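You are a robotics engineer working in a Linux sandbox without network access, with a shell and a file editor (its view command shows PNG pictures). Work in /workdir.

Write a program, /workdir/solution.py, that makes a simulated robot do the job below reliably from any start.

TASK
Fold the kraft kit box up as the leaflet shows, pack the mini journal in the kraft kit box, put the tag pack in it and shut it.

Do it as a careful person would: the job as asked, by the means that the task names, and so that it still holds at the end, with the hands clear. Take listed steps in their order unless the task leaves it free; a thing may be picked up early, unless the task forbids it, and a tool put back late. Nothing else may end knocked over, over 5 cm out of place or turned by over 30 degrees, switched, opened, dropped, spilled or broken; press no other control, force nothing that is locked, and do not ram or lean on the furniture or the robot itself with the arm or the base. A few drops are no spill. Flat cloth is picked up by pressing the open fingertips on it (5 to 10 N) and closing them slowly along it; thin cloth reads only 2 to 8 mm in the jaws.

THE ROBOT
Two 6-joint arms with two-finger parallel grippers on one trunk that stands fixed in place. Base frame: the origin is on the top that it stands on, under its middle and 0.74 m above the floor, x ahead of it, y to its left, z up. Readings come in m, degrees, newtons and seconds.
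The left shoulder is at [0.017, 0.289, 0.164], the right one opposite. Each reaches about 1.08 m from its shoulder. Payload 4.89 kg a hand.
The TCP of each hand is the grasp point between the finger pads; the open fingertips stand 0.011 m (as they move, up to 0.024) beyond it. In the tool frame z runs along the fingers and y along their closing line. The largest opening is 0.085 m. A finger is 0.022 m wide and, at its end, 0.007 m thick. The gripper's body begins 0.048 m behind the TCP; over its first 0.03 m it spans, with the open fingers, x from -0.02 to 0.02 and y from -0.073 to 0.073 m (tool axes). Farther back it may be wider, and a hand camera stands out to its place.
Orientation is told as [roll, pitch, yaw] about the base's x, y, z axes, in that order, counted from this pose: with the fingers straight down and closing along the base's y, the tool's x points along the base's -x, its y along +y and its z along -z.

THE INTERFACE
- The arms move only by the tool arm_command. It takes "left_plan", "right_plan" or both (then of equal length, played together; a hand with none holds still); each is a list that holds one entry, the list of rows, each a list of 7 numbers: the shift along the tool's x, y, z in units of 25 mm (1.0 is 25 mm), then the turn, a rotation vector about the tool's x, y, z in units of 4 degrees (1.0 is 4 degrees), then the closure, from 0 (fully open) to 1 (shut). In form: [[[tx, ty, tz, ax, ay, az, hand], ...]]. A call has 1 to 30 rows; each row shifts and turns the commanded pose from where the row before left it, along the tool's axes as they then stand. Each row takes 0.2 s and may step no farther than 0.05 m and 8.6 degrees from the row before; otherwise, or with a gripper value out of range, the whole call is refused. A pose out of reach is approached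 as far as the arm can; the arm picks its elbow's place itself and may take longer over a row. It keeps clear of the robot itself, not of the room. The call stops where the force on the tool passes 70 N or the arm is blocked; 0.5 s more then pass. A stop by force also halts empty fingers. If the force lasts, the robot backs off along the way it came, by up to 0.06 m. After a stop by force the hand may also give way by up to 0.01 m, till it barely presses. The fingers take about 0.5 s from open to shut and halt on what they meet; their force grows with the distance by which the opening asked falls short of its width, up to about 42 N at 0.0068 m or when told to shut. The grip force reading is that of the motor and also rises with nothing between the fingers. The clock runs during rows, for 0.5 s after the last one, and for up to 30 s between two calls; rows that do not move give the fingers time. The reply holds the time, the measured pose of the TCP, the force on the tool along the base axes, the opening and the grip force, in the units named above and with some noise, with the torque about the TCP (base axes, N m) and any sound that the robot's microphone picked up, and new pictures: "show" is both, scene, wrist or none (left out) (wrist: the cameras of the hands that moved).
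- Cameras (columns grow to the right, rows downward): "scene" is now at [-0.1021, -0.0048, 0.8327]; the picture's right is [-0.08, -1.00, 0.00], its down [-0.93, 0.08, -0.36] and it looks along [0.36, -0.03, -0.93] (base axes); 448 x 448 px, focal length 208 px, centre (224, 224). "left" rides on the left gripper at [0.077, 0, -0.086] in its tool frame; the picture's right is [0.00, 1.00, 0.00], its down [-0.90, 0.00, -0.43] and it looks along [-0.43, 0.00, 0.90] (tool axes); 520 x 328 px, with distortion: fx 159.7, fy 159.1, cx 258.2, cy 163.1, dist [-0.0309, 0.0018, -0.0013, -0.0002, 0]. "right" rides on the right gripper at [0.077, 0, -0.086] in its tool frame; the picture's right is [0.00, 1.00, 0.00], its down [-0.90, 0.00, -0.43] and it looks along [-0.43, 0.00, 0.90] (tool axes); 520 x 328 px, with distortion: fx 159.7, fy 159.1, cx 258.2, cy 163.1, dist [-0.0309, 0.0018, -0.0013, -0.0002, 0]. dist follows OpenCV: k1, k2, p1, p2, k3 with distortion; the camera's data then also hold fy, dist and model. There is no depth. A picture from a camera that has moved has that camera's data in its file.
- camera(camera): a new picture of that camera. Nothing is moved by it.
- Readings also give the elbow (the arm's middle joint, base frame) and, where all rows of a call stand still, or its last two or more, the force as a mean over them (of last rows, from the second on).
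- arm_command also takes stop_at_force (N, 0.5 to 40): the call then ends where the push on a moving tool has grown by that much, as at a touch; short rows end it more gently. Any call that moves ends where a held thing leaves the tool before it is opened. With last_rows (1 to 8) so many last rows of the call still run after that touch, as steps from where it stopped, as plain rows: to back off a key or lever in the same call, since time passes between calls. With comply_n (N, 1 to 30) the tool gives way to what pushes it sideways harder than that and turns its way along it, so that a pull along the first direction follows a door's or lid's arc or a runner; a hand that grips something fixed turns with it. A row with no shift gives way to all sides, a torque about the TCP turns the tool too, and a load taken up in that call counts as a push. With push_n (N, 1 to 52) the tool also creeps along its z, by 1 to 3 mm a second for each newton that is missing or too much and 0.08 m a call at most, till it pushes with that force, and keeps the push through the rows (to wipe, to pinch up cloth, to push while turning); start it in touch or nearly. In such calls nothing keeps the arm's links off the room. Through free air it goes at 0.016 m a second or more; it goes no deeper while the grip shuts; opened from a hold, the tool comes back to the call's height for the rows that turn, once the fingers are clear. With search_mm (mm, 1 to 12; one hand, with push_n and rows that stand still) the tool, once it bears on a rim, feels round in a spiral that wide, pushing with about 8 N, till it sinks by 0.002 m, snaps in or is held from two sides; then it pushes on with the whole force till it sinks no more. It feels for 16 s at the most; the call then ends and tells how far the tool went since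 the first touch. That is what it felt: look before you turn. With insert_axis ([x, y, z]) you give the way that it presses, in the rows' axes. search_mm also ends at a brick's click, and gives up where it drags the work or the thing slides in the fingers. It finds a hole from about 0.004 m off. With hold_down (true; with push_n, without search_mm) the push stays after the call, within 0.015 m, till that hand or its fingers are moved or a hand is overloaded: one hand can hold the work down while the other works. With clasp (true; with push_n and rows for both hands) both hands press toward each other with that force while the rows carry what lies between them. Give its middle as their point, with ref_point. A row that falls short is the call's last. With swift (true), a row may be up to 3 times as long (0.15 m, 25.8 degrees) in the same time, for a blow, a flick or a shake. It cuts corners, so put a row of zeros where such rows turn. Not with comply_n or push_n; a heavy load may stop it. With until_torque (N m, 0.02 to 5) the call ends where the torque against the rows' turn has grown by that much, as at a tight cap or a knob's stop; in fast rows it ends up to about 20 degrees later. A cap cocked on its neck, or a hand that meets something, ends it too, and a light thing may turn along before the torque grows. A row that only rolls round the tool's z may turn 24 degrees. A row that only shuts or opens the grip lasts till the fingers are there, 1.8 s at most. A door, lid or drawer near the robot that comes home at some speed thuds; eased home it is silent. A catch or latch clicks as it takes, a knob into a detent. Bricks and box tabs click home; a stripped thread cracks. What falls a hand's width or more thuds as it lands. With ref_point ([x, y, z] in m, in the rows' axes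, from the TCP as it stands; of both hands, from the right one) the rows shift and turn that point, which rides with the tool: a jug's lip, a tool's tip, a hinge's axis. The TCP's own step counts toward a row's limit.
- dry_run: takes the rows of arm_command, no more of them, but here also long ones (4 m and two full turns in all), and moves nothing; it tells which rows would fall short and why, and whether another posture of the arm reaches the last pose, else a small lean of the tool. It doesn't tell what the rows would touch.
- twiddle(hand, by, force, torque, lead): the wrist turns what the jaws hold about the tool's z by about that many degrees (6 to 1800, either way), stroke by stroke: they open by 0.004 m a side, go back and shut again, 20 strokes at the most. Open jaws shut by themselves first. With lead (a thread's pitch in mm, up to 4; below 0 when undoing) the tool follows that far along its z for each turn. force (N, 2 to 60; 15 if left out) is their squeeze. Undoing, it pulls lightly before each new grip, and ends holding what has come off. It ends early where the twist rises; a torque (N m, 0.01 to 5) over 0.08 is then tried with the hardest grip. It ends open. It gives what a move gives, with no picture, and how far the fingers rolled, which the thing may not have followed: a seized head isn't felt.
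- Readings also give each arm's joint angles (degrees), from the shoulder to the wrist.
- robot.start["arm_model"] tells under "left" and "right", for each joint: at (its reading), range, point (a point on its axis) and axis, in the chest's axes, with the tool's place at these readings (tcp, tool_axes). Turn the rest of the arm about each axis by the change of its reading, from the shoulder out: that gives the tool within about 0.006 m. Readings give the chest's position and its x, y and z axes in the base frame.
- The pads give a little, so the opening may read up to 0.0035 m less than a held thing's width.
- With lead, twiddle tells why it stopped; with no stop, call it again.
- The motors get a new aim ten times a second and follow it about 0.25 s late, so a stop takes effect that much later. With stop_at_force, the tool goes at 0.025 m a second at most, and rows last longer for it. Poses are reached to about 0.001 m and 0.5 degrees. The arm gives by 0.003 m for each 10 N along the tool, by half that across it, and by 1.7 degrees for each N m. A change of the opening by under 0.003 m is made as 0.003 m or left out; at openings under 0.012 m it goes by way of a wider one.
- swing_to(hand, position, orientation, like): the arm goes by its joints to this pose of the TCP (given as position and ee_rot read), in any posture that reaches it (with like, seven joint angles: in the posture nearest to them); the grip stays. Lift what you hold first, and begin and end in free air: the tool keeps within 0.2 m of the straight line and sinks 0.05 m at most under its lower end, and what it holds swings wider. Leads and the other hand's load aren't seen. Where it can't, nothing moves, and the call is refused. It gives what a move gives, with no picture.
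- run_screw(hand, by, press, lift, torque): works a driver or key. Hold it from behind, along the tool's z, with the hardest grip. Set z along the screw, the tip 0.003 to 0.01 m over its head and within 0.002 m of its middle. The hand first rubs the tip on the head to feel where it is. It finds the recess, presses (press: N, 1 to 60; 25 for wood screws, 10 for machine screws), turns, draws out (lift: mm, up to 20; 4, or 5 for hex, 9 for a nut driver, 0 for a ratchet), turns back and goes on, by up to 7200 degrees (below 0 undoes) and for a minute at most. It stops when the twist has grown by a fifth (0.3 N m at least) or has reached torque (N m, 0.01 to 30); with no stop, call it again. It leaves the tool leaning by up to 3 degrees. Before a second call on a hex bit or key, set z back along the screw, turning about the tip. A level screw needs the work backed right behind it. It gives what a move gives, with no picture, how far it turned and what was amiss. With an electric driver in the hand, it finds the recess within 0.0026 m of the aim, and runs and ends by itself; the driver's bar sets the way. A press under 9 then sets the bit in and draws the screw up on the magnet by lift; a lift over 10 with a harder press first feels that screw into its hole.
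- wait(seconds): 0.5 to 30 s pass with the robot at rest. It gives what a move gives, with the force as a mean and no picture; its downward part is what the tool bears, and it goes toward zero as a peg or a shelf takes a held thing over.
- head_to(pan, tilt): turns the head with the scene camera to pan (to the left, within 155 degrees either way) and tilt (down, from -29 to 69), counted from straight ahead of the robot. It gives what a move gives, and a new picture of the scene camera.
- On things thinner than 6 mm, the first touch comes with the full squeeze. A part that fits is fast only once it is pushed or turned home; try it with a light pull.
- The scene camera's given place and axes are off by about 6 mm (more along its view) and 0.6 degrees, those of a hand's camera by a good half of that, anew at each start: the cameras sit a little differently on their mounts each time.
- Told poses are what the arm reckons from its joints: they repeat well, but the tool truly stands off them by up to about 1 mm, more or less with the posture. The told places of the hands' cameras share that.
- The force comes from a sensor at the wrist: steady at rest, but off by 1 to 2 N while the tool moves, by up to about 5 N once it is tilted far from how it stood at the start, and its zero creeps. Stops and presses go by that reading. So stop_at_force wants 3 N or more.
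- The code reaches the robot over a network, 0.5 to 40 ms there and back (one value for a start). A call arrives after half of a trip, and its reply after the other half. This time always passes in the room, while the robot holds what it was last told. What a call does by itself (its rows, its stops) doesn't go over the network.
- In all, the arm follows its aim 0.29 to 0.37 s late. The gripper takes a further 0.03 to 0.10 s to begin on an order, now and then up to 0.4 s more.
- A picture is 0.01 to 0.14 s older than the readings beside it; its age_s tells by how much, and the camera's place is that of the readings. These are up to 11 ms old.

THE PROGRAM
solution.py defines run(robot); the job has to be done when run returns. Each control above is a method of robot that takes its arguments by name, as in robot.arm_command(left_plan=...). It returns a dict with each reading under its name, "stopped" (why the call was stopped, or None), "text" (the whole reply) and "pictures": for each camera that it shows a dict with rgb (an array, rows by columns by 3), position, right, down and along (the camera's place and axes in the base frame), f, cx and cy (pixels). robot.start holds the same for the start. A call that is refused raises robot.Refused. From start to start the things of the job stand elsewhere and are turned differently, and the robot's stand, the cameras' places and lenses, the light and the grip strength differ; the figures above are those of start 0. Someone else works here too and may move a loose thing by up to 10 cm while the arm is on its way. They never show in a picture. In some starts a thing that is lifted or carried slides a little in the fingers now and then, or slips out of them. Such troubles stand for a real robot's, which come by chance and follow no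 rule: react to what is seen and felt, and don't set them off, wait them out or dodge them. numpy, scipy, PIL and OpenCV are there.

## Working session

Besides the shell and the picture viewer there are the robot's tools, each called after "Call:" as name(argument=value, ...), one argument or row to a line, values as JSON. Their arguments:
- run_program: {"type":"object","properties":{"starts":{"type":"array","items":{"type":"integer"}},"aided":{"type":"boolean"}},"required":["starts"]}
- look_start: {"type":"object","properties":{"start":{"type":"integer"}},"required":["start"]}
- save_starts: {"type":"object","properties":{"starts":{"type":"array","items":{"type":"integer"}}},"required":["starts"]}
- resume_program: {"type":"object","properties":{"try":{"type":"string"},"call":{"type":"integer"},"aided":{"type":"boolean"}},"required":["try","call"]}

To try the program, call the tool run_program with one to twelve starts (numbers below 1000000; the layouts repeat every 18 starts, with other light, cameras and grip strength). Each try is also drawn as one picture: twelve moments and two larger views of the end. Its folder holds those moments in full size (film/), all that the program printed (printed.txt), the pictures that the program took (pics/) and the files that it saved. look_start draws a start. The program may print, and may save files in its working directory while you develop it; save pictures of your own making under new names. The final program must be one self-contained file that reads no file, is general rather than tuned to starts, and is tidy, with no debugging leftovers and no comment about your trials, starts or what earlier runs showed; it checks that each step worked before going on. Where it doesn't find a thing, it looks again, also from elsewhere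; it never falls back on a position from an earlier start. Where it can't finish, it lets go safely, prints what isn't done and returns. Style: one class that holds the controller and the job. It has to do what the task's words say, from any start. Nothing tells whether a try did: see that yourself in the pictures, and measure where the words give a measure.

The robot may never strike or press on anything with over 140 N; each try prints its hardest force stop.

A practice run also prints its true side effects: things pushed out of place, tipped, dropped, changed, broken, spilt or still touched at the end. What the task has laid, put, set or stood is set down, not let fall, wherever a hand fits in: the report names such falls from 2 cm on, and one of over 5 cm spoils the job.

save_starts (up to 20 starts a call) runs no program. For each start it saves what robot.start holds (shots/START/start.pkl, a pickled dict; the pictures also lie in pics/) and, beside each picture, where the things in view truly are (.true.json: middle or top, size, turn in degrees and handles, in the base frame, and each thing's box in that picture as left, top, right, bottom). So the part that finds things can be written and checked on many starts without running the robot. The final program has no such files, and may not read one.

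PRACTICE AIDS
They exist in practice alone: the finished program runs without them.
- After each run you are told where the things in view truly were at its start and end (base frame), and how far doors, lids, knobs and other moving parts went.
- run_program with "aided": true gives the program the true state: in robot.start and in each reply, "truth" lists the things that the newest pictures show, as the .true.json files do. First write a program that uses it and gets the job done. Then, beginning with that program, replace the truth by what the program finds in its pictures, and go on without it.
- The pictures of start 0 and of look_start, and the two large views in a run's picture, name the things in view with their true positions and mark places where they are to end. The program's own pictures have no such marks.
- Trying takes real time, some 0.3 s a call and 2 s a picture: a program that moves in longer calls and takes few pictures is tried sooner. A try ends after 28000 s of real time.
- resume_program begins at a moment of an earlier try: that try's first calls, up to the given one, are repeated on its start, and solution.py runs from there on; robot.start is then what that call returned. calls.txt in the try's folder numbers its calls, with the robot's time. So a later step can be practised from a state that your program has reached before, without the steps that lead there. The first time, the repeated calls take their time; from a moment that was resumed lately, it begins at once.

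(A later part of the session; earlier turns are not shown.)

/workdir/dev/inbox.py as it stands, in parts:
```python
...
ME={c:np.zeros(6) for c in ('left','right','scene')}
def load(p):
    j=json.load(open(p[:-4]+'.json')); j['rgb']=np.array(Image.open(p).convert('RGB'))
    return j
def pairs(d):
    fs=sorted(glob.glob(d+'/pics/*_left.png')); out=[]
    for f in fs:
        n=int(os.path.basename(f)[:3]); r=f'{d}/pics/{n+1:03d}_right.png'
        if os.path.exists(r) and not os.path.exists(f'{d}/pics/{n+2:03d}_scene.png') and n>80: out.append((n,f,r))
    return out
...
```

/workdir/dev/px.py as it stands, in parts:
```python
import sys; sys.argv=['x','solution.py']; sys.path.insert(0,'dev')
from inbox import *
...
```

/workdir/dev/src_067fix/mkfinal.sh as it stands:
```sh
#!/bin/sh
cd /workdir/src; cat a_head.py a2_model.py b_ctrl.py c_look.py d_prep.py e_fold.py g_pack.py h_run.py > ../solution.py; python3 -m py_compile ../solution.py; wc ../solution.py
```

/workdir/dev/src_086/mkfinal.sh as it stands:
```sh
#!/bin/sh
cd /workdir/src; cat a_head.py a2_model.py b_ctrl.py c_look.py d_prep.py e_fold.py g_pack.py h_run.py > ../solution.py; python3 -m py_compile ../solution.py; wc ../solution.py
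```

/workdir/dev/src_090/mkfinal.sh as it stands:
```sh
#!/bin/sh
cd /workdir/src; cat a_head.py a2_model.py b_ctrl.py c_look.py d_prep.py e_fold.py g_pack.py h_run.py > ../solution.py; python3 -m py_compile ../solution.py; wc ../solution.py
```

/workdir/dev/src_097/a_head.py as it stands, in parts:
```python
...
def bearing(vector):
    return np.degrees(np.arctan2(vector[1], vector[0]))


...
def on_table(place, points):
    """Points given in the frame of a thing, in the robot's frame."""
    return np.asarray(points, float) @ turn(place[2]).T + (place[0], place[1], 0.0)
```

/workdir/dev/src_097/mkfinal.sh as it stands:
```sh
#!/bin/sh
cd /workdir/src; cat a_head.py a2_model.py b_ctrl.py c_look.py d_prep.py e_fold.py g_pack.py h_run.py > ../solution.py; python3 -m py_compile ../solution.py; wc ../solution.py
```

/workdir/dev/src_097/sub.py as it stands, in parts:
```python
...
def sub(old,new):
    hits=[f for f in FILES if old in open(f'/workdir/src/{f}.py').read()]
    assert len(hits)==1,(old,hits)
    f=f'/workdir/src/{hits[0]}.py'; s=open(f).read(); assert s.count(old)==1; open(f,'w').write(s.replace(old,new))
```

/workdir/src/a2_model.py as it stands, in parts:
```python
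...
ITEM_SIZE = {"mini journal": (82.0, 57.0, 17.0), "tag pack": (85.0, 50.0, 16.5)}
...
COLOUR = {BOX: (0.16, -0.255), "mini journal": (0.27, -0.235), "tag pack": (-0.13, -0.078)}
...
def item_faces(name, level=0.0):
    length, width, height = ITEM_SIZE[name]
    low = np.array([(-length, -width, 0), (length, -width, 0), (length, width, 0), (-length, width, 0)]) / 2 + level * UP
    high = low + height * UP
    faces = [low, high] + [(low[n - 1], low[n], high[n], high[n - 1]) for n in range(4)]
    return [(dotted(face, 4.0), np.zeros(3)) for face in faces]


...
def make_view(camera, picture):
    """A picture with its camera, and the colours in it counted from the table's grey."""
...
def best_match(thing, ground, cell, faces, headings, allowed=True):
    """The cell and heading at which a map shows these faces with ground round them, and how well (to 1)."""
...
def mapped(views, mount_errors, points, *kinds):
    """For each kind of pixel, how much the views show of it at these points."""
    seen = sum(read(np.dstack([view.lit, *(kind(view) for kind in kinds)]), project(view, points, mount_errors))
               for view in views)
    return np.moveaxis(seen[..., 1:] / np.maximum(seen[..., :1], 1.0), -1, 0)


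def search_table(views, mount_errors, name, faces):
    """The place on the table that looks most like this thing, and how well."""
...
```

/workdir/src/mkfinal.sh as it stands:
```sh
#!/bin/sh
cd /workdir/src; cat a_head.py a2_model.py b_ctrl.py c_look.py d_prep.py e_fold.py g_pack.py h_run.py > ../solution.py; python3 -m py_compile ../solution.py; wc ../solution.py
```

```bash
cd /workdir; cp solution.py dev/solution_097.py; cd src; python3 - <<'E'
from sub import sub
sub('''    rgb[..., ::2] /= np.exp(grey).astype(np.float32)
    return SimpleNamespace(camera=camera, picture=picture, rgb=rgb, chroma=(chroma - grey).astype(np.float32),
''','''    rgb[..., ::2] /= np.exp(grey).astype(np.float32)
    chroma -= grey
    burnt = (soft[..., 1] > 252) & (soft[..., 0] < 252)  # a green too bright for the camera reads too pale
    chroma -= (np.clip(-chroma[..., 0], 0.0, 0.06) * burnt)[..., None]
    return SimpleNamespace(camera=camera, picture=picture, rgb=rgb, chroma=chroma,
''')
E
cat a_head.py a2_model.py b_ctrl.py c_look.py d_prep.py e_fold.py g_pack.py h_run.py > ../dev/cand.py; cd ..
sed -i "s/sys.argv=\['x','solution.py'\]/sys.argv=['x','dev\/cand.py']/" dev/px.py; python3 dev/px.py
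cat > dev/inbox2.py <<'E'
import sys; sys.argv=['x','dev/cand.py']+sys.argv[1:]; sys.path.insert(0,'dev')
from inbox import *
from functools import partial
def job(a):
    d,n,l,r=a
    views=[S.make_view('left',load(l)),S.make_view('right',load(r))]
    a,b=views[0].origin,views[1].origin
    box=np.array([*((a+b)/2)[:2],S.bearing(a-b)-90])
    res=[]
    for name in S.ITEM_SIZE:
        maps=[]
        for level in (3.0,16.0,29.0,42.0):
            top=level+S.ITEM_SIZE[name][2]
            grid=np.stack(np.meshgrid(np.arange(-150,150,1.5),np.arange(-195,195,1.5),top),axis=-1)[:,:,0]
            thing,card=S.mapped(views,ME,S.on_table(box,grid),*(partial(S.likeness,colour=S.COLOUR[k]) for k in (name,S.BOX)))
            maps.append((level,grid,np.clip(thing-card,0,1)))
        out=[]
        for k,lim in ((1,None),(2,None),(3,None),(2,25)):
            best=(-1,)
            for level,grid,thing in maps:
                near=(np.abs(grid[...,0])<88)&(np.abs(grid[...,1])<135)
                if lim: near=np.linalg.norm(np.maximum(np.abs(grid[...,:2])-(69,88),0),axis=-1)<lim
                s,spot,h=S.best_match(thing,1-k*thing,1.5,S.item_faces(name),np.arange(-90.,90,15),near)
                best=max(best,(s,level,*grid[spot][:2]))
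            out.append('%.2f/%2d(%4d,%4d)'%best)
        res.append(' '.join(out))
    return f'{os.path.basename(d)[9:]} {n} '+' | '.join(res)
if __name__=='__main__':
    jobs=[(d,*pairs(d)[i]) for d in sorted(glob.glob('runs/09[789]_*')) for i in (14,-3)]
    jobs+=[(d,*p) for d,n in (('runs/099_start1290',390),('runs/097_start1067',413),('runs/097_start1067',384)) for p in pairs(d) if p[0]==n]
    with Pool(2) as P:
        for s in P.imap(job,jobs): print(s,flush=True)
E
time python3 dev/inbox2.py
```

```text
099_start1290 390 left raw [234.019 254.951 241.344] chroma [-0.101 -0.044] tint 0.72 off -0.014 like 0.43 max [255 255 254]
099_start1290 390 right raw [232.293 253.143 227.188] chroma [-0.124 -0.079] tint 0.97 off 0.004 like 0.51 max [255 255 255]
099_start1290 417 left raw [226.246 254.152 234.219] chroma [-0.138 -0.085] tint 1.07 off 0.002 like 0.59 max [255 255 252]
099_start1290 417 right raw [220.848 244.097 217.199] chroma [-0.103 -0.06 ] tint 0.79 off -0.001 like 0.50 max [255 255 253]
099_start1290 425 left raw [228.906 254.711 236.812] chroma [-0.129 -0.075] tint 0.98 off -0.002 like 0.60 max [255 255 253]
099_start1290 425 right raw [229.959 252.975 225.062] chroma [-0.128 -0.084] tint 1.01 off 0.006 like 0.55 max [255 255 253]
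097_start1067 413 left raw [212.125 254.766 243.583] chroma [-0.144 -0.097] tint 1.15 off 0.009 like 0.61 max [255 255 255]
097_start1067 413 right raw [235.094 254.795 243.539] chroma [-0.101 -0.045] tint 0.73 off -0.013 like 0.39 max [255 255 255]
097_start1067 417 left raw [206.    252.    236.562] chroma [-0.155 -0.11 ] tint 1.25 off 0.015 like 0.62 max [255 255 255]
097_start1067 417 right raw [218.759 253.742 225.914] chroma [-0.169 -0.119] tint 1.36 off 0.015 like 0.62 max [255 255 251]
097_start1003 417 left raw [188.02  218.156 194.484] chroma [-0.139 -0.076] tint 1.04 off -0.007 like 0.69 max [255 255 231]
097_start1003 417 right raw [188.273 225.5   206.72 ] chroma [-0.125 -0.085] tint 1.00 off 0.009 like 0.58 max [255 255 252]
099_start1330 392 left raw [192.522 217.344 194.66 ] chroma [-0.13  -0.075] tint 0.99 off -0.002 like 0.69 max [248 243 236]
099_start1330 392 right raw [202.334 230.178 200.281] chroma [-0.136 -0.078] tint 1.03 off -0.003 like 0.65 max [255 255 240]
1003 359 0.02/42(  75,   0) 0.02/42(  75,   0) 0.02/42(  75,   0) 0.02/ 3(  93,  -7) | 0.43/29(  87,-133) 0.42/29(  87,-133) 0.41/29(  87,-133) 0.42/42(  90,-100)
1003 422 0.61/ 3(  -1, -36) 0.61/ 3(  -1, -36) 0.60/ 3(  -1, -36) 0.61/ 3(  -1, -36) | 0.71/ 3(  -1,  39) 0.71/ 3(  -1,  39) 0.70/ 3(  -1,  39) 0.71/ 3(  -1,  39)
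1010 342 0.35/29(  87,-133) 0.34/29(  85,-133) 0.33/29(  85,-133) 0.33/42(  93, -94) | 0.08/42( -87, 133) 0.08/42( -87, 133) 0.08/42( -87, 133) 0.03/42( -78, 111)
1010 397 0.64/ 3(  -4, -40) 0.64/ 3(  -4, -40) 0.64/ 3(  -4, -40) 0.64/ 3(  -4, -40) | 0.77/ 3(  -3,  33) 0.77/ 3(  -3,  33) 0.77/ 3(  -3,  33) 0.77/ 3(  -3,  33)
1028 342 0.40/29(  79,-133) 0.40/29(  79,-133) 0.39/29(  79,-132) 0.34/29(  81,-109) | 0.13/42( -85, 133) 0.13/42( -85, 133) 0.13/42( -85, 133) 0.00/42( -73, 112)
1028 396 0.68/ 3(   1, -34) 0.67/ 3(   1, -33) 0.67/ 3(   1, -33) 0.67/ 3(   1, -33) | 0.75/ 3(   3,  39) 0.74/ 3(   3,  39) 0.74/ 3(   3,  39) 0.74/ 3(   3,  39)
1045 342 0.31/16(  87, 133) 0.30/16(  87, 133) 0.30/16(  87, 133) 0.24/42(  81, 109) | 0.01/42(  87, -99) 0.01/42(  87, -99) 0.01/42(  87, -99) 0.01/42(  91, -96)
1045 405 0.70/ 3(  -3, -34) 0.70/ 3(  -3, -34) 0.69/ 3(  -3, -34) 0.70/ 3(  -3, -34) | 0.82/ 3(   0,  37) 0.82/ 3(   0,  37) 0.81/ 3(   0,  37) 0.82/ 3(   0,  37)
1067 340 0.31/42(  87,-133) 0.31/42(  87,-133) 0.31/42(  87,-133) 0.27/42(  93, -94) | 0.03/42( -87, 133) 0.03/42( -87, 133) 0.03/42( -87, 133) 0.00/42( -69, 109)
1067 421 0.68/ 3(  -3, -33) 0.67/ 3(  -3, -33) 0.66/ 3(  -3, -33) 0.67/ 3(  -3, -33) | 0.79/ 3(   0,  40) 0.79/ 3(   0,  40) 0.79/ 3(   0,  40) 0.79/ 3(   0,  40)
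1086 340 0.38/29(  87,-133) 0.36/29(  87,-132) 0.35/29(  87,-132) 0.32/42(  88,-103) | 0.08/42( -81, 133) 0.08/42( -81, 133) 0.07/42( -81, 133) 0.00/42( -79, -55)
1086 395 0.65/ 3(  -1, -33) 0.65/ 3(  -1, -33) 0.64/ 3(  -1, -33) 0.65/ 3(  -1, -33) | 0.80/ 3(  -1,  39) 0.80/ 3(  -1,  39) 0.80/ 3(  -1,  39) 0.80/ 3(  -1,  39)
1101 339 0.35/42(  87,-120) 0.35/42(  87,-120) 0.34/42(  87,-120) 0.30/42(  87,-105) | 0.15/42( -87, 133) 0.15/42( -87, 133) 0.15/42( -87, 133) 0.02/29(  81,-109)
1101 394 0.63/ 3(  -3, -34) 0.63/ 3(  -3, -34) 0.62/ 3(  -3, -34) 0.63/ 3(  -3, -34) | 0.76/ 3(  -3,  39) 0.76/ 3(  -3,  39) 0.75/ 3(  -3,  39) 0.76/ 3(  -3,  39)
1120 342 0.42/29(  87,-133) 0.40/29(  87,-132) 0.39/29(  87,-132) 0.38/42(  88,-103) | 0.01/29(  85,-133) 0.01/29(  85,-133) 0.01/29(  85,-133) 0.01/42(  85,-106)
1120 396 0.65/ 3(  -3, -37) 0.64/ 3(  -3, -37) 0.63/ 3(  -3, -37) 0.64/ 3(  -3, -37) | 0.75/ 3(  -3,  37) 0.75/ 3(  -3,  37) 0.74/ 3(  -3,  37) 0.75/ 3(  -3,  37)
1141 351 0.39/29(  87,-129) 0.38/29(  87,-129) 0.37/29(  87,-129) 0.34/42(  88,-103) | 0.05/42( -85, 133) 0.05/42( -85, 133) 0.05/42( -85, 133) 0.00/42( -84,   9)
1141 406 0.62/ 3(  -3, -33) 0.60/ 3(  -1, -33) 0.58/ 3(  -1, -33) 0.60/ 3(  -1, -33) | 0.80/ 3(  -3,  40) 0.80/ 3(  -3,  40) 0.80/ 3(  -3,  40) 0.80/ 3(  -3,  40)
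1163 344 0.29/42(  87,-133) 0.28/42(  87,-133) 0.28/42(  87,-121) 0.25/42(  85,-106) | 0.04/42( -87, 133) 0.04/42( -87, 133) 0.04/42( -87, 133) 0.01/42( -81,-109)
1163 398 0.65/ 3(  -6, -33) 0.64/ 3(  -6, -33) 0.63/ 3(  -6, -33) 0.64/ 3(  -6, -33) | 0.80/ 3(  -3,  40) 0.79/ 3(  -3,  40) 0.79/ 3(  -3,  40) 0.79/ 3(  -3,  40)
1184 341 0.41/42(  87,-114) 0.41/42(  87,-114) 0.41/42(  87,-114) 0.38/42(  87,-105) | 0.00/42(-150,-195) 0.00/42(-150,-195) 0.00/42(-150,-195) 0.00/42(-150,-195)
1184 404 0.67/ 3(  -4, -33) 0.66/ 3(  -4, -33) 0.65/ 3(  -4, -33) 0.66/ 3(  -4, -33) | 0.81/ 3(  -1,  40) 0.81/ 3(  -1,  40) 0.80/ 3(  -1,  40) 0.81/ 3(  -1,  40)
1205 343 0.39/29(  87,-133) 0.39/29(  87,-133) 0.38/29(  87,-133) 0.29/42(  81,-109) | 0.01/42(  82,-133) 0.01/42(  82,-133) 0.01/42(  82,-133) 0.01/42(  81,-109)
1205 406 0.70/ 3(  -4, -37) 0.70/ 3(  -4, -37) 0.70/ 3(  -4, -37) 0.70/ 3(  -4, -37) | 0.83/ 3(  -3,  36) 0.82/ 3(  -3,  36) 0.82/ 3(  -3,  36) 0.82/ 3(  -3,  36)
1206 349 0.39/42(  87,-123) 0.38/42(  87,-120) 0.37/42(  87,-120) 0.35/42(  88,-102) | 0.13/42( -87, 133) 0.12/42( -87, 133) 0.12/42( -87, 133) 0.01/42(  60,-112)
1206 404 0.68/ 3(  -3, -31) 0.68/ 3(  -3, -31) 0.68/ 3(  -3, -31) 0.68/ 3(  -3, -31) | 0.80/ 3(  -4,  39) 0.80/ 3(  -4,  39) 0.80/ 3(  -4,  39) 0.80/ 3(  -4,  39)
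1232 344 0.37/16(  82,-133) 0.36/16(  82,-132) 0.36/16(  82,-132) 0.34/42(  88,-103) | 0.07/42( -81, 133) 0.07/42( -81, 133) 0.07/42( -81, 133) 0.02/29(  78,-111)
1232 425 0.66/ 3(   7, -33) 0.66/ 3(   7, -33) 0.65/ 3(   7, -33) 0.66/ 3(   7, -33) | 0.78/ 3(   0,  40) 0.78/ 3(   0,  40) 0.78/ 3(   0,  40) 0.78/ 3(   0,  40)
1251 346 0.39/29(  87,-133) 0.38/29(  87,-133) 0.37/29(  87,-133) 0.33/42(  90,-100) | 0.01/42( -39, 123) 0.01/42( -39, 123) 0.01/42( -39, 123) 0.00/42( -55, -12)
1251 401 0.69/ 3(  -3, -34) 0.69/ 3(  -3, -34) 0.69/ 3(  -3, -34) 0.69/ 3(  -3, -34) | 0.79/ 3(   0,  37) 0.78/ 3(   0,  37) 0.78/ 3(   0,  37) 0.78/ 3(   0,  37)
1270 341 0.29/ 3(  81, 133) 0.28/ 3(  81, 133) 0.28/ 3(  81, 133) 0.25/29(  93, -33) | 0.03/42( -87, 133) 0.03/42( -87, 133) 0.03/42( -87, 133) 0.02/42(  93,  19)
1270 395 0.65/ 3(  -3, -36) 0.64/ 3(  -3, -36) 0.64/ 3(  -3, -36) 0.64/ 3(  -3, -36) | 0.76/ 3(  -1,  39) 0.76/ 3(  -1,  39) 0.76/ 3(  -1,  39) 0.76/ 3(  -1,  39)
1290 344 0.31/42(  87,-115) 0.31/42(  87,-115) 0.31/42(  87,-115) 0.29/42(  85,-106) | 0.03/42( -87, 133) 0.03/42( -87, 133) 0.03/42( -87, 133) 0.00/42( -93, -30)
1290 425 0.63/ 3(   0, -39) 0.63/ 3(   0, -39) 0.63/ 3(   0, -39) 0.63/ 3(   0, -39) | 0.70/ 3(  -1,  36) 0.70/ 3(  -1,  36) 0.70/ 3(  -1,  36) 0.70/ 3(  -1,  36)
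1311 339 0.45/29(  87,-133) 0.44/29(  87,-132) 0.43/29(  87,-132) 0.39/42(  88,-103) | 0.12/42( -87, 133) 0.12/42( -87, 133) 0.11/42( -87, 133) 0.01/29(  67,-112)
1311 394 0.66/ 3(  -4, -33) 0.65/ 3(  -4, -33) 0.65/ 3(  -4, -33) 0.65/ 3(  -4, -33) | 0.78/ 3(  -4,  39) 0.77/ 3(  -4,  39) 0.77/ 3(  -4,  39) 0.77/ 3(  -4,  39)
1330 341 0.35/42(  87,-117) 0.35/42(  87,-117) 0.35/42(  87,-115) 0.32/42(  87,-105) | 0.00/42( -75,  60) 0.00/42( -75,  60) 0.00/42( -75,  60) 0.00/42( -75,  60)
1330 396 0.71/ 3(  -6, -39) 0.71/ 3(  -6, -39) 0.71/ 3(  -6, -39) 0.71/ 3(  -6, -39) | 0.82/ 3(  -6,  36) 0.82/ 3(  -6,  36) 0.82/ 3(  -6,  36) 0.82/ 3(  -6,  36)
1290 390 0.62/ 3(  -1, -39) 0.62/ 3(  -1, -37) 0.62/ 3(  -1, -37) 0.62/ 3(  -1, -37) | 0.64/ 3(  -3,  36) 0.64/ 3(  -3,  36) 0.64/ 3(  -3,  36) 0.64/ 3(  -3,  36)
1067 413 0.68/ 3(  -3, -33) 0.67/ 3(  -3, -33) 0.66/ 3(  -3, -33) 0.67/ 3(  -3, -33) | 0.69/ 3(  -1,  40) 0.69/ 3(  -1,  40) 0.69/ 3(  -1,  40) 0.69/ 3(  -1,  40)
1067 384 0.68/ 3(  -3, -30) 0.68/ 3(  -3, -30) 0.68/ 3(  -3, -30) 0.68/ 3(  -3, -30) | 0.28/42( -72, 133) 0.26/42( -73, 133) 0.24/42( -75, 133) 0.12/42( -72, 112)
real	0m44.828s
user	1m25.455s
sys	0m1.404s
```

```bash
cd /workdir/src; python3 - <<'E'
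from sub import sub
sub('''        self.packed = set()
''','''        self.lifted, self.packed = set(), set()
''')
sub('''        self.load = (hand, self.aim[hand])
''','''        self.load = (hand, self.aim[hand])
        self.lifted.add(name)
''')
sub('''            elif score > 0.5:
''','''            elif score > 0.5 and name in self.lifted:  # it has come down on the rim
''')
E
cat a_head.py a2_model.py b_ctrl.py c_look.py d_prep.py e_fold.py g_pack.py h_run.py > ../dev/cand.py; cd ..; diff dev/solution_097.py dev/cand.py
cat > dev/tab2.py <<'E'
import sys; sys.argv=['x','dev/cand.py']; sys.path.insert(0,'dev')
from inbox import *
spec=importlib.util.spec_from_file_location('O','dev/solution_097.py'); O=importlib.util.module_from_spec(spec); spec.loader.exec_module(O)
def groups(d):
    fs=sorted(glob.glob(d+'/pics/*.png')); out=[]; last=-9
    for f in fs:
        n=int(os.path.basename(f)[:3])
        if n==0: continue
        if n==last+1: out[-1].append(f)
        else: out.append([f])
        last=n
    return [g for g in out if len(g)!=2]
def job(g):
    cams=[os.path.basename(f)[4:-4] for f in g]; ps=[load(f) for f in g]
    new=[S.make_view(c,p) for c,p in zip(cams,ps)]; old=[O.make_view(c,p) for c,p in zip(cams,ps)]
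    changed=sum(int((np.abs(a.chroma-b.chroma).max(2)>0.02).sum()) for a,b in zip(new,old))
    if changed<150: return None
    r=[M.search_table(v,ME,'tag pack',M.item_faces('tag pack')) for M,v in ((O,old),(S,new))]
    return f'{g[0][5:]} n{len(g)} px{changed} '+' -> '.join(f'{s:.2f} {np.round(p).astype(int)}' for p,s in r)
if __name__=='__main__':
    jobs=[g for d in sorted(glob.glob('runs/09[0-9]_*')+glob.glob('runs/08[0-9]_*')) for g in groups(d)]
    print(len(jobs))
    with Pool(2) as P:
        for s in P.imap(job,jobs,4):
            if s: print(s,flush=True)
E
time python3 dev/tab2.py
```

```text
180c180,183
<     return SimpleNamespace(camera=camera, picture=picture, rgb=rgb, chroma=(chroma - grey).astype(np.float32),
---
>     chroma -= grey
>     burnt = (soft[..., 1] > 252) & (soft[..., 0] < 252)  # a green too bright for the camera reads too pale
>     chroma -= (np.clip(-chroma[..., 0], 0.0, 0.06) * burnt)[..., None]
>     return SimpleNamespace(camera=camera, picture=picture, rgb=rgb, chroma=chroma,
353c356
<         self.packed = set()
---
>         self.lifted, self.packed = set(), set()
994a998
>         self.lifted.add(name)
1032c1036
<             elif score > 0.5:
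---
>             elif score > 0.5 and name in self.lifted:  # it has come down on the rim
748
080_start218/pics/061_right.png n1 px1177 0.81 [300 274  68] -> 0.80 [300 274  68]
080_start302/pics/077_left.png n1 px445 0.70 [304 314 -30] -> 0.70 [304 314 -30]
080_start310/pics/057_left.png n1 px191 0.84 [308 262  68] -> 0.84 [308 262  68]
080_start310/pics/217_left.png n1 px367 0.81 [312 278  68] -> 0.80 [312 278  68]
080_start310/pics/407_left.png n1 px421 0.81 [312 278  68] -> 0.80 [312 278  68]
086_start218/pics/061_right.png n1 px1179 0.81 [304 274  68] -> 0.80 [304 274  68]
086_start363/pics/004_left.png n3 px884 0.75 [224 210  38] -> 0.75 [224 210  38]
086_start363/pics/039_left.png n3 px953 0.76 [304 270  60] -> 0.76 [304 270  60]
086_start363/pics/069_right.png n1 px292 0.63 [304 262  68] -> 0.70 [304 262  68]
086_start365/pics/004_left.png n3 px751 0.71 [160 238 -22] -> 0.71 [160 238 -22]
086_start365/pics/026_left.png n1 px230 0.81 [308 282   8] -> 0.81 [308 282   8]
086_start365/pics/039_left.png n3 px851 0.66 [296 266  22] -> 0.66 [296 266  22]
086_start365/pics/057_left.png n1 px862 0.78 [308 266  15] -> 0.77 [308 266  15]
086_start367/pics/026_left.png n1 px386 0.80 [300 270  45] -> 0.80 [300 270  45]
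086_start367/pics/057_left.png n1 px825 0.87 [292 258  45] -> 0.87 [292 258  45]
096_start395/pics/401_left.png n1 px159 0.81 [308 274 -15] -> 0.81 [308 274 -15]
096_start400/pics/057_left.png n1 px561 0.82 [308 270  68] -> 0.81 [308 270  68]
099_start1251/pics/003_left.png n3 px344 0.68 [208 282  22] -> 0.68 [208 282  22]
099_start1251/pics/037_left.png n3 px678 0.68 [296 262  38] -> 0.68 [296 262  38]
099_start1290/pics/028_left.png n1 px281 0.72 [304 290   8] -> 0.76 [304 290   8]
099_start1290/pics/047_left.png n1 px249 0.71 [300 274  15] -> 0.71 [300 274  15]
099_start1290/pics/058_left.png n1 px404 0.77 [296 278  15] -> 0.77 [296 278  15]
099_start1290/pics/397_left.png n3 px182 0.24 [276   6 -90] -> 0.26 [276   2  75]
099_start1290/pics/402_left.png n3 px381 0.24 [276  10 -90] -> 0.27 [276  10 -90]
099_start1290/pics/407_left.png n3 px412 0.20 [300 -18  75] -> 0.22 [276  10 -90]
real	1m0.114s
user	1m52.804s
sys	0m4.758s
```

```bash
cd /workdir; sh src/mkfinal.sh; cmp solution.py dev/cand.py && md5sum solution.py; cp -r src dev/src_100
```

```text
 1163  7338 63069 ../solution.py
2d8a1c03074d338f8be2d2216ca513d2  solution.py
```

Call:
run_program(
  starts=[1290,1067],
)

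```text
start 1290: the program ran to its end; ended at 839 s after 386 calls; force stops 0; side effects: none; picture: runs/100_start1290/film.png
truly, at the start (base frame, m): kraft kit box middle [0.22, 0.061, 0.002], turned 54.0 degrees; mini journal middle [0.111, -0.19, 0.009], turned 143.0 degrees; kraft kit box inside top [0.218, 0.062, 0.003], turned 54.0 degrees; tag pack middle [0.21, 0.351, 0.008], turned -75.0 degrees; pink t-shirt middle [0.162, 0.775, 0.023], its own corners (two of the hem, then the upper outer ends) [[0.107, 0.823, 0.035], [0.258, 0.825, 0.002], [0.176, 0.679, 0.001], [0.088, 0.806, 0.027]], the middle of its top edge [0.096, 0.82, 0.002], 25% lying open; kraft kit box inner wall middle [0.329, -0.017, 0.002], turned to 0.0 degrees (shut 90.0, open 0.0); kraft kit box wall top middle [0.31, -0.004, 0.002], turned to -0.0 degrees (shut 90.0, open 0.0); kraft kit box right front ear middle [0.354, 0.095, 0.002], turned to -0.0 degrees (shut 90.0, open 0.0); kraft kit box front wall middle [0.292, 0.01, 0.002], turned to -0.0 degrees (shut 90.0, open 0.0); kraft kit box left front ear middle [0.231, -0.077, 0.002], turned to 0.0 degrees (shut 90.0, open 0.0); kraft kit box right side middle [0.281, 0.148, 0.002], turned to 0.0 degrees (shut 90.0, open 0.0)
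truly, at the end (base frame, m): kraft kit box inside top [0.278, -0.06, 0.003], turned 65.0 degrees; kraft kit box left side middle [0.243, -0.139, 0.021], turned to 89.7 degrees (shut 90.0, open 0.0); kraft kit box left lid wing middle [0.241, -0.131, 0.025], turned to 97.2 degrees (shut 90.0, open 0.0); kraft kit box wall top middle [0.339, -0.088, 0.04], turned to 94.8 degrees (shut 90.0, open 0.0); kraft kit box front wall middle [0.342, -0.09, 0.021], turned to 89.3 degrees (shut 90.0, open 0.0); kraft kit box lid flap middle [0.332, -0.085, 0.023], turned to 84.4 degrees (shut 90.0, open 0.0); kraft kit box inner wall middle [0.336, -0.087, 0.021], turned to 84.8 degrees (shut 90.0, open 0.0); kraft kit box lid middle [0.273, -0.058, 0.039], turned to 94.2 degrees (shut 90.0, open 0.0); kraft kit box right side middle [0.316, 0.018, 0.021], turned to 89.7 degrees (shut 90.0, open 0.0); kraft kit box right lid wing middle [0.308, 0.014, 0.025], turned to 97.4 degrees (shut 90.0, open 0.0); kraft kit box back wall middle [0.215, -0.031, 0.021], turned to 86.9 degrees (shut 90.0, open 0.0)
truly, parts that move: kraft kit box inner wall turns from 90 (shut) to 0 (open) degrees: 0 at the start, 0 to 105.4 on the way, 84.8 at the end; kraft kit box wall top turns from 90 (shut) to 0 (open) degrees: -0 at the start, -0 to 98.6 on the way, 94.8 at the end; kraft kit box right front ear turns from 90 (shut) to 0 (open) degrees: -0 at the start, -51.4 to 146.3 on the way, 89.5 at the end; kraft kit box front wall turns from 90 (shut) to 0 (open) degrees: -0 at the start, -0 to 90.7 on the way, 89.3 at the end; kraft kit box left front ear turns from 90 (shut) to 0 (open) degrees: 0 at the start, -52.2 to 146.8 on the way, 89.5 at the end; kraft kit box right side turns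 from 90 (shut) to 0 (open) degrees: 0 at the start, 0 to 152.2 on the way, 89.7 at the end; kraft kit box right back ear turns from 90 (shut) to 0 (open) degrees: 0 at the start, -51.4 to 152.5 on the way, 89.3 at the end; kraft kit box back wall turns from 90 (shut) to 0 (open) degrees: -0 at the start, -0.6 to 90.6 on the way, 86.9 at the end
The box is folded, packed and shut.

start 1067: the program ran to its end; ended at 842 s after 384 calls; force stops 0; side effects: none; picture: runs/100_start1067/film.png
truly, at the start (base frame, m): kraft kit box middle [0.182, -0.083, 0.002], turned 81.0 degrees; mini journal middle [0.188, -0.261, 0.009], turned -142.0 degrees; kraft kit box inside top [0.18, -0.083, 0.003], turned 81.0 degrees; tag pack middle [0.16, 0.242, 0.008], turned -107.0 degrees; kraft kit box right front ear middle [0.288, 0.007, 0.002], turned to 0.0 degrees (shut 90.0, open 0.0); kraft kit box inner wall middle [0.314, -0.105, 0.002], turned to 0.0 degrees (shut 90.0, open 0.0)
truly, at the end (base frame, m): kraft kit box inside top [0.276, -0.06, 0.003], turned 65.0 degrees; kraft kit box left side middle [0.241, -0.139, 0.021], turned to 89.7 degrees (shut 90.0, open 0.0); kraft kit box left lid wing middle [0.239, -0.131, 0.025], turned to 96.9 degrees (shut 90.0, open 0.0); kraft kit box wall top middle [0.337, -0.088, 0.04], turned to 94.8 degrees (shut 90.0, open 0.0); kraft kit box front wall middle [0.34, -0.089, 0.021], turned to 89.3 degrees (shut 90.0, open 0.0); kraft kit box lid flap middle [0.33, -0.085, 0.023], turned to 83.9 degrees (shut 90.0, open 0.0); kraft kit box inner wall middle [0.334, -0.087, 0.021], turned to 85.3 degrees (shut 90.0, open 0.0); kraft kit box lid middle [0.271, -0.057, 0.039], turned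 to 94.2 degrees (shut 90.0, open 0.0); kraft kit box right side middle [0.314, 0.018, 0.021], turned to 89.7 degrees (shut 90.0, open 0.0); kraft kit box right lid wing middle [0.307, 0.015, 0.025], turned to 95.1 degrees (shut 90.0, open 0.0); kraft kit box back wall middle [0.214, -0.031, 0.021], turned to 86.8 degrees (shut 90.0, open 0.0)
truly, parts that move: kraft kit box right front ear turns from 90 (shut) to 0 (open) degrees: 0 at the start, -51.9 to 148.4 on the way, 89.5 at the end; kraft kit box inner wall turns from 90 (shut) to 0 (open) degrees: 0 at the start, 0 to 107.6 on the way, 85.3 at the end; kraft kit box left front ear turns from 90 (shut) to 0 (open) degrees: 0 at the start, -50.7 to 146.6 on the way, 89.5 at the end; kraft kit box front wall turns from 90 (shut) to 0 (open) degrees: -0 at the start, -0 to 90.7 on the way, 89.3 at the end; kraft kit box wall top turns from 90 (shut) to 0 (open) degrees: -0 at the start, -0.1 to 98.5 on the way, 94.8 at the end; kraft kit box left side turns from 90 (shut) to 0 (open) degrees: 0 at the start, 0 to 152 on the way, 89.7 at the end; kraft kit box right side turns from 90 (shut) to 0 (open) degrees: 0 at the start, 0 to 152.4 on the way, 89.7 at the end; kraft kit box left back ear turns from 90 (shut) to 0 (open) degrees: 0 at the start, -50.6 to 152.7 on the way, 89.2 at the end
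The box is folded, packed and shut.
```

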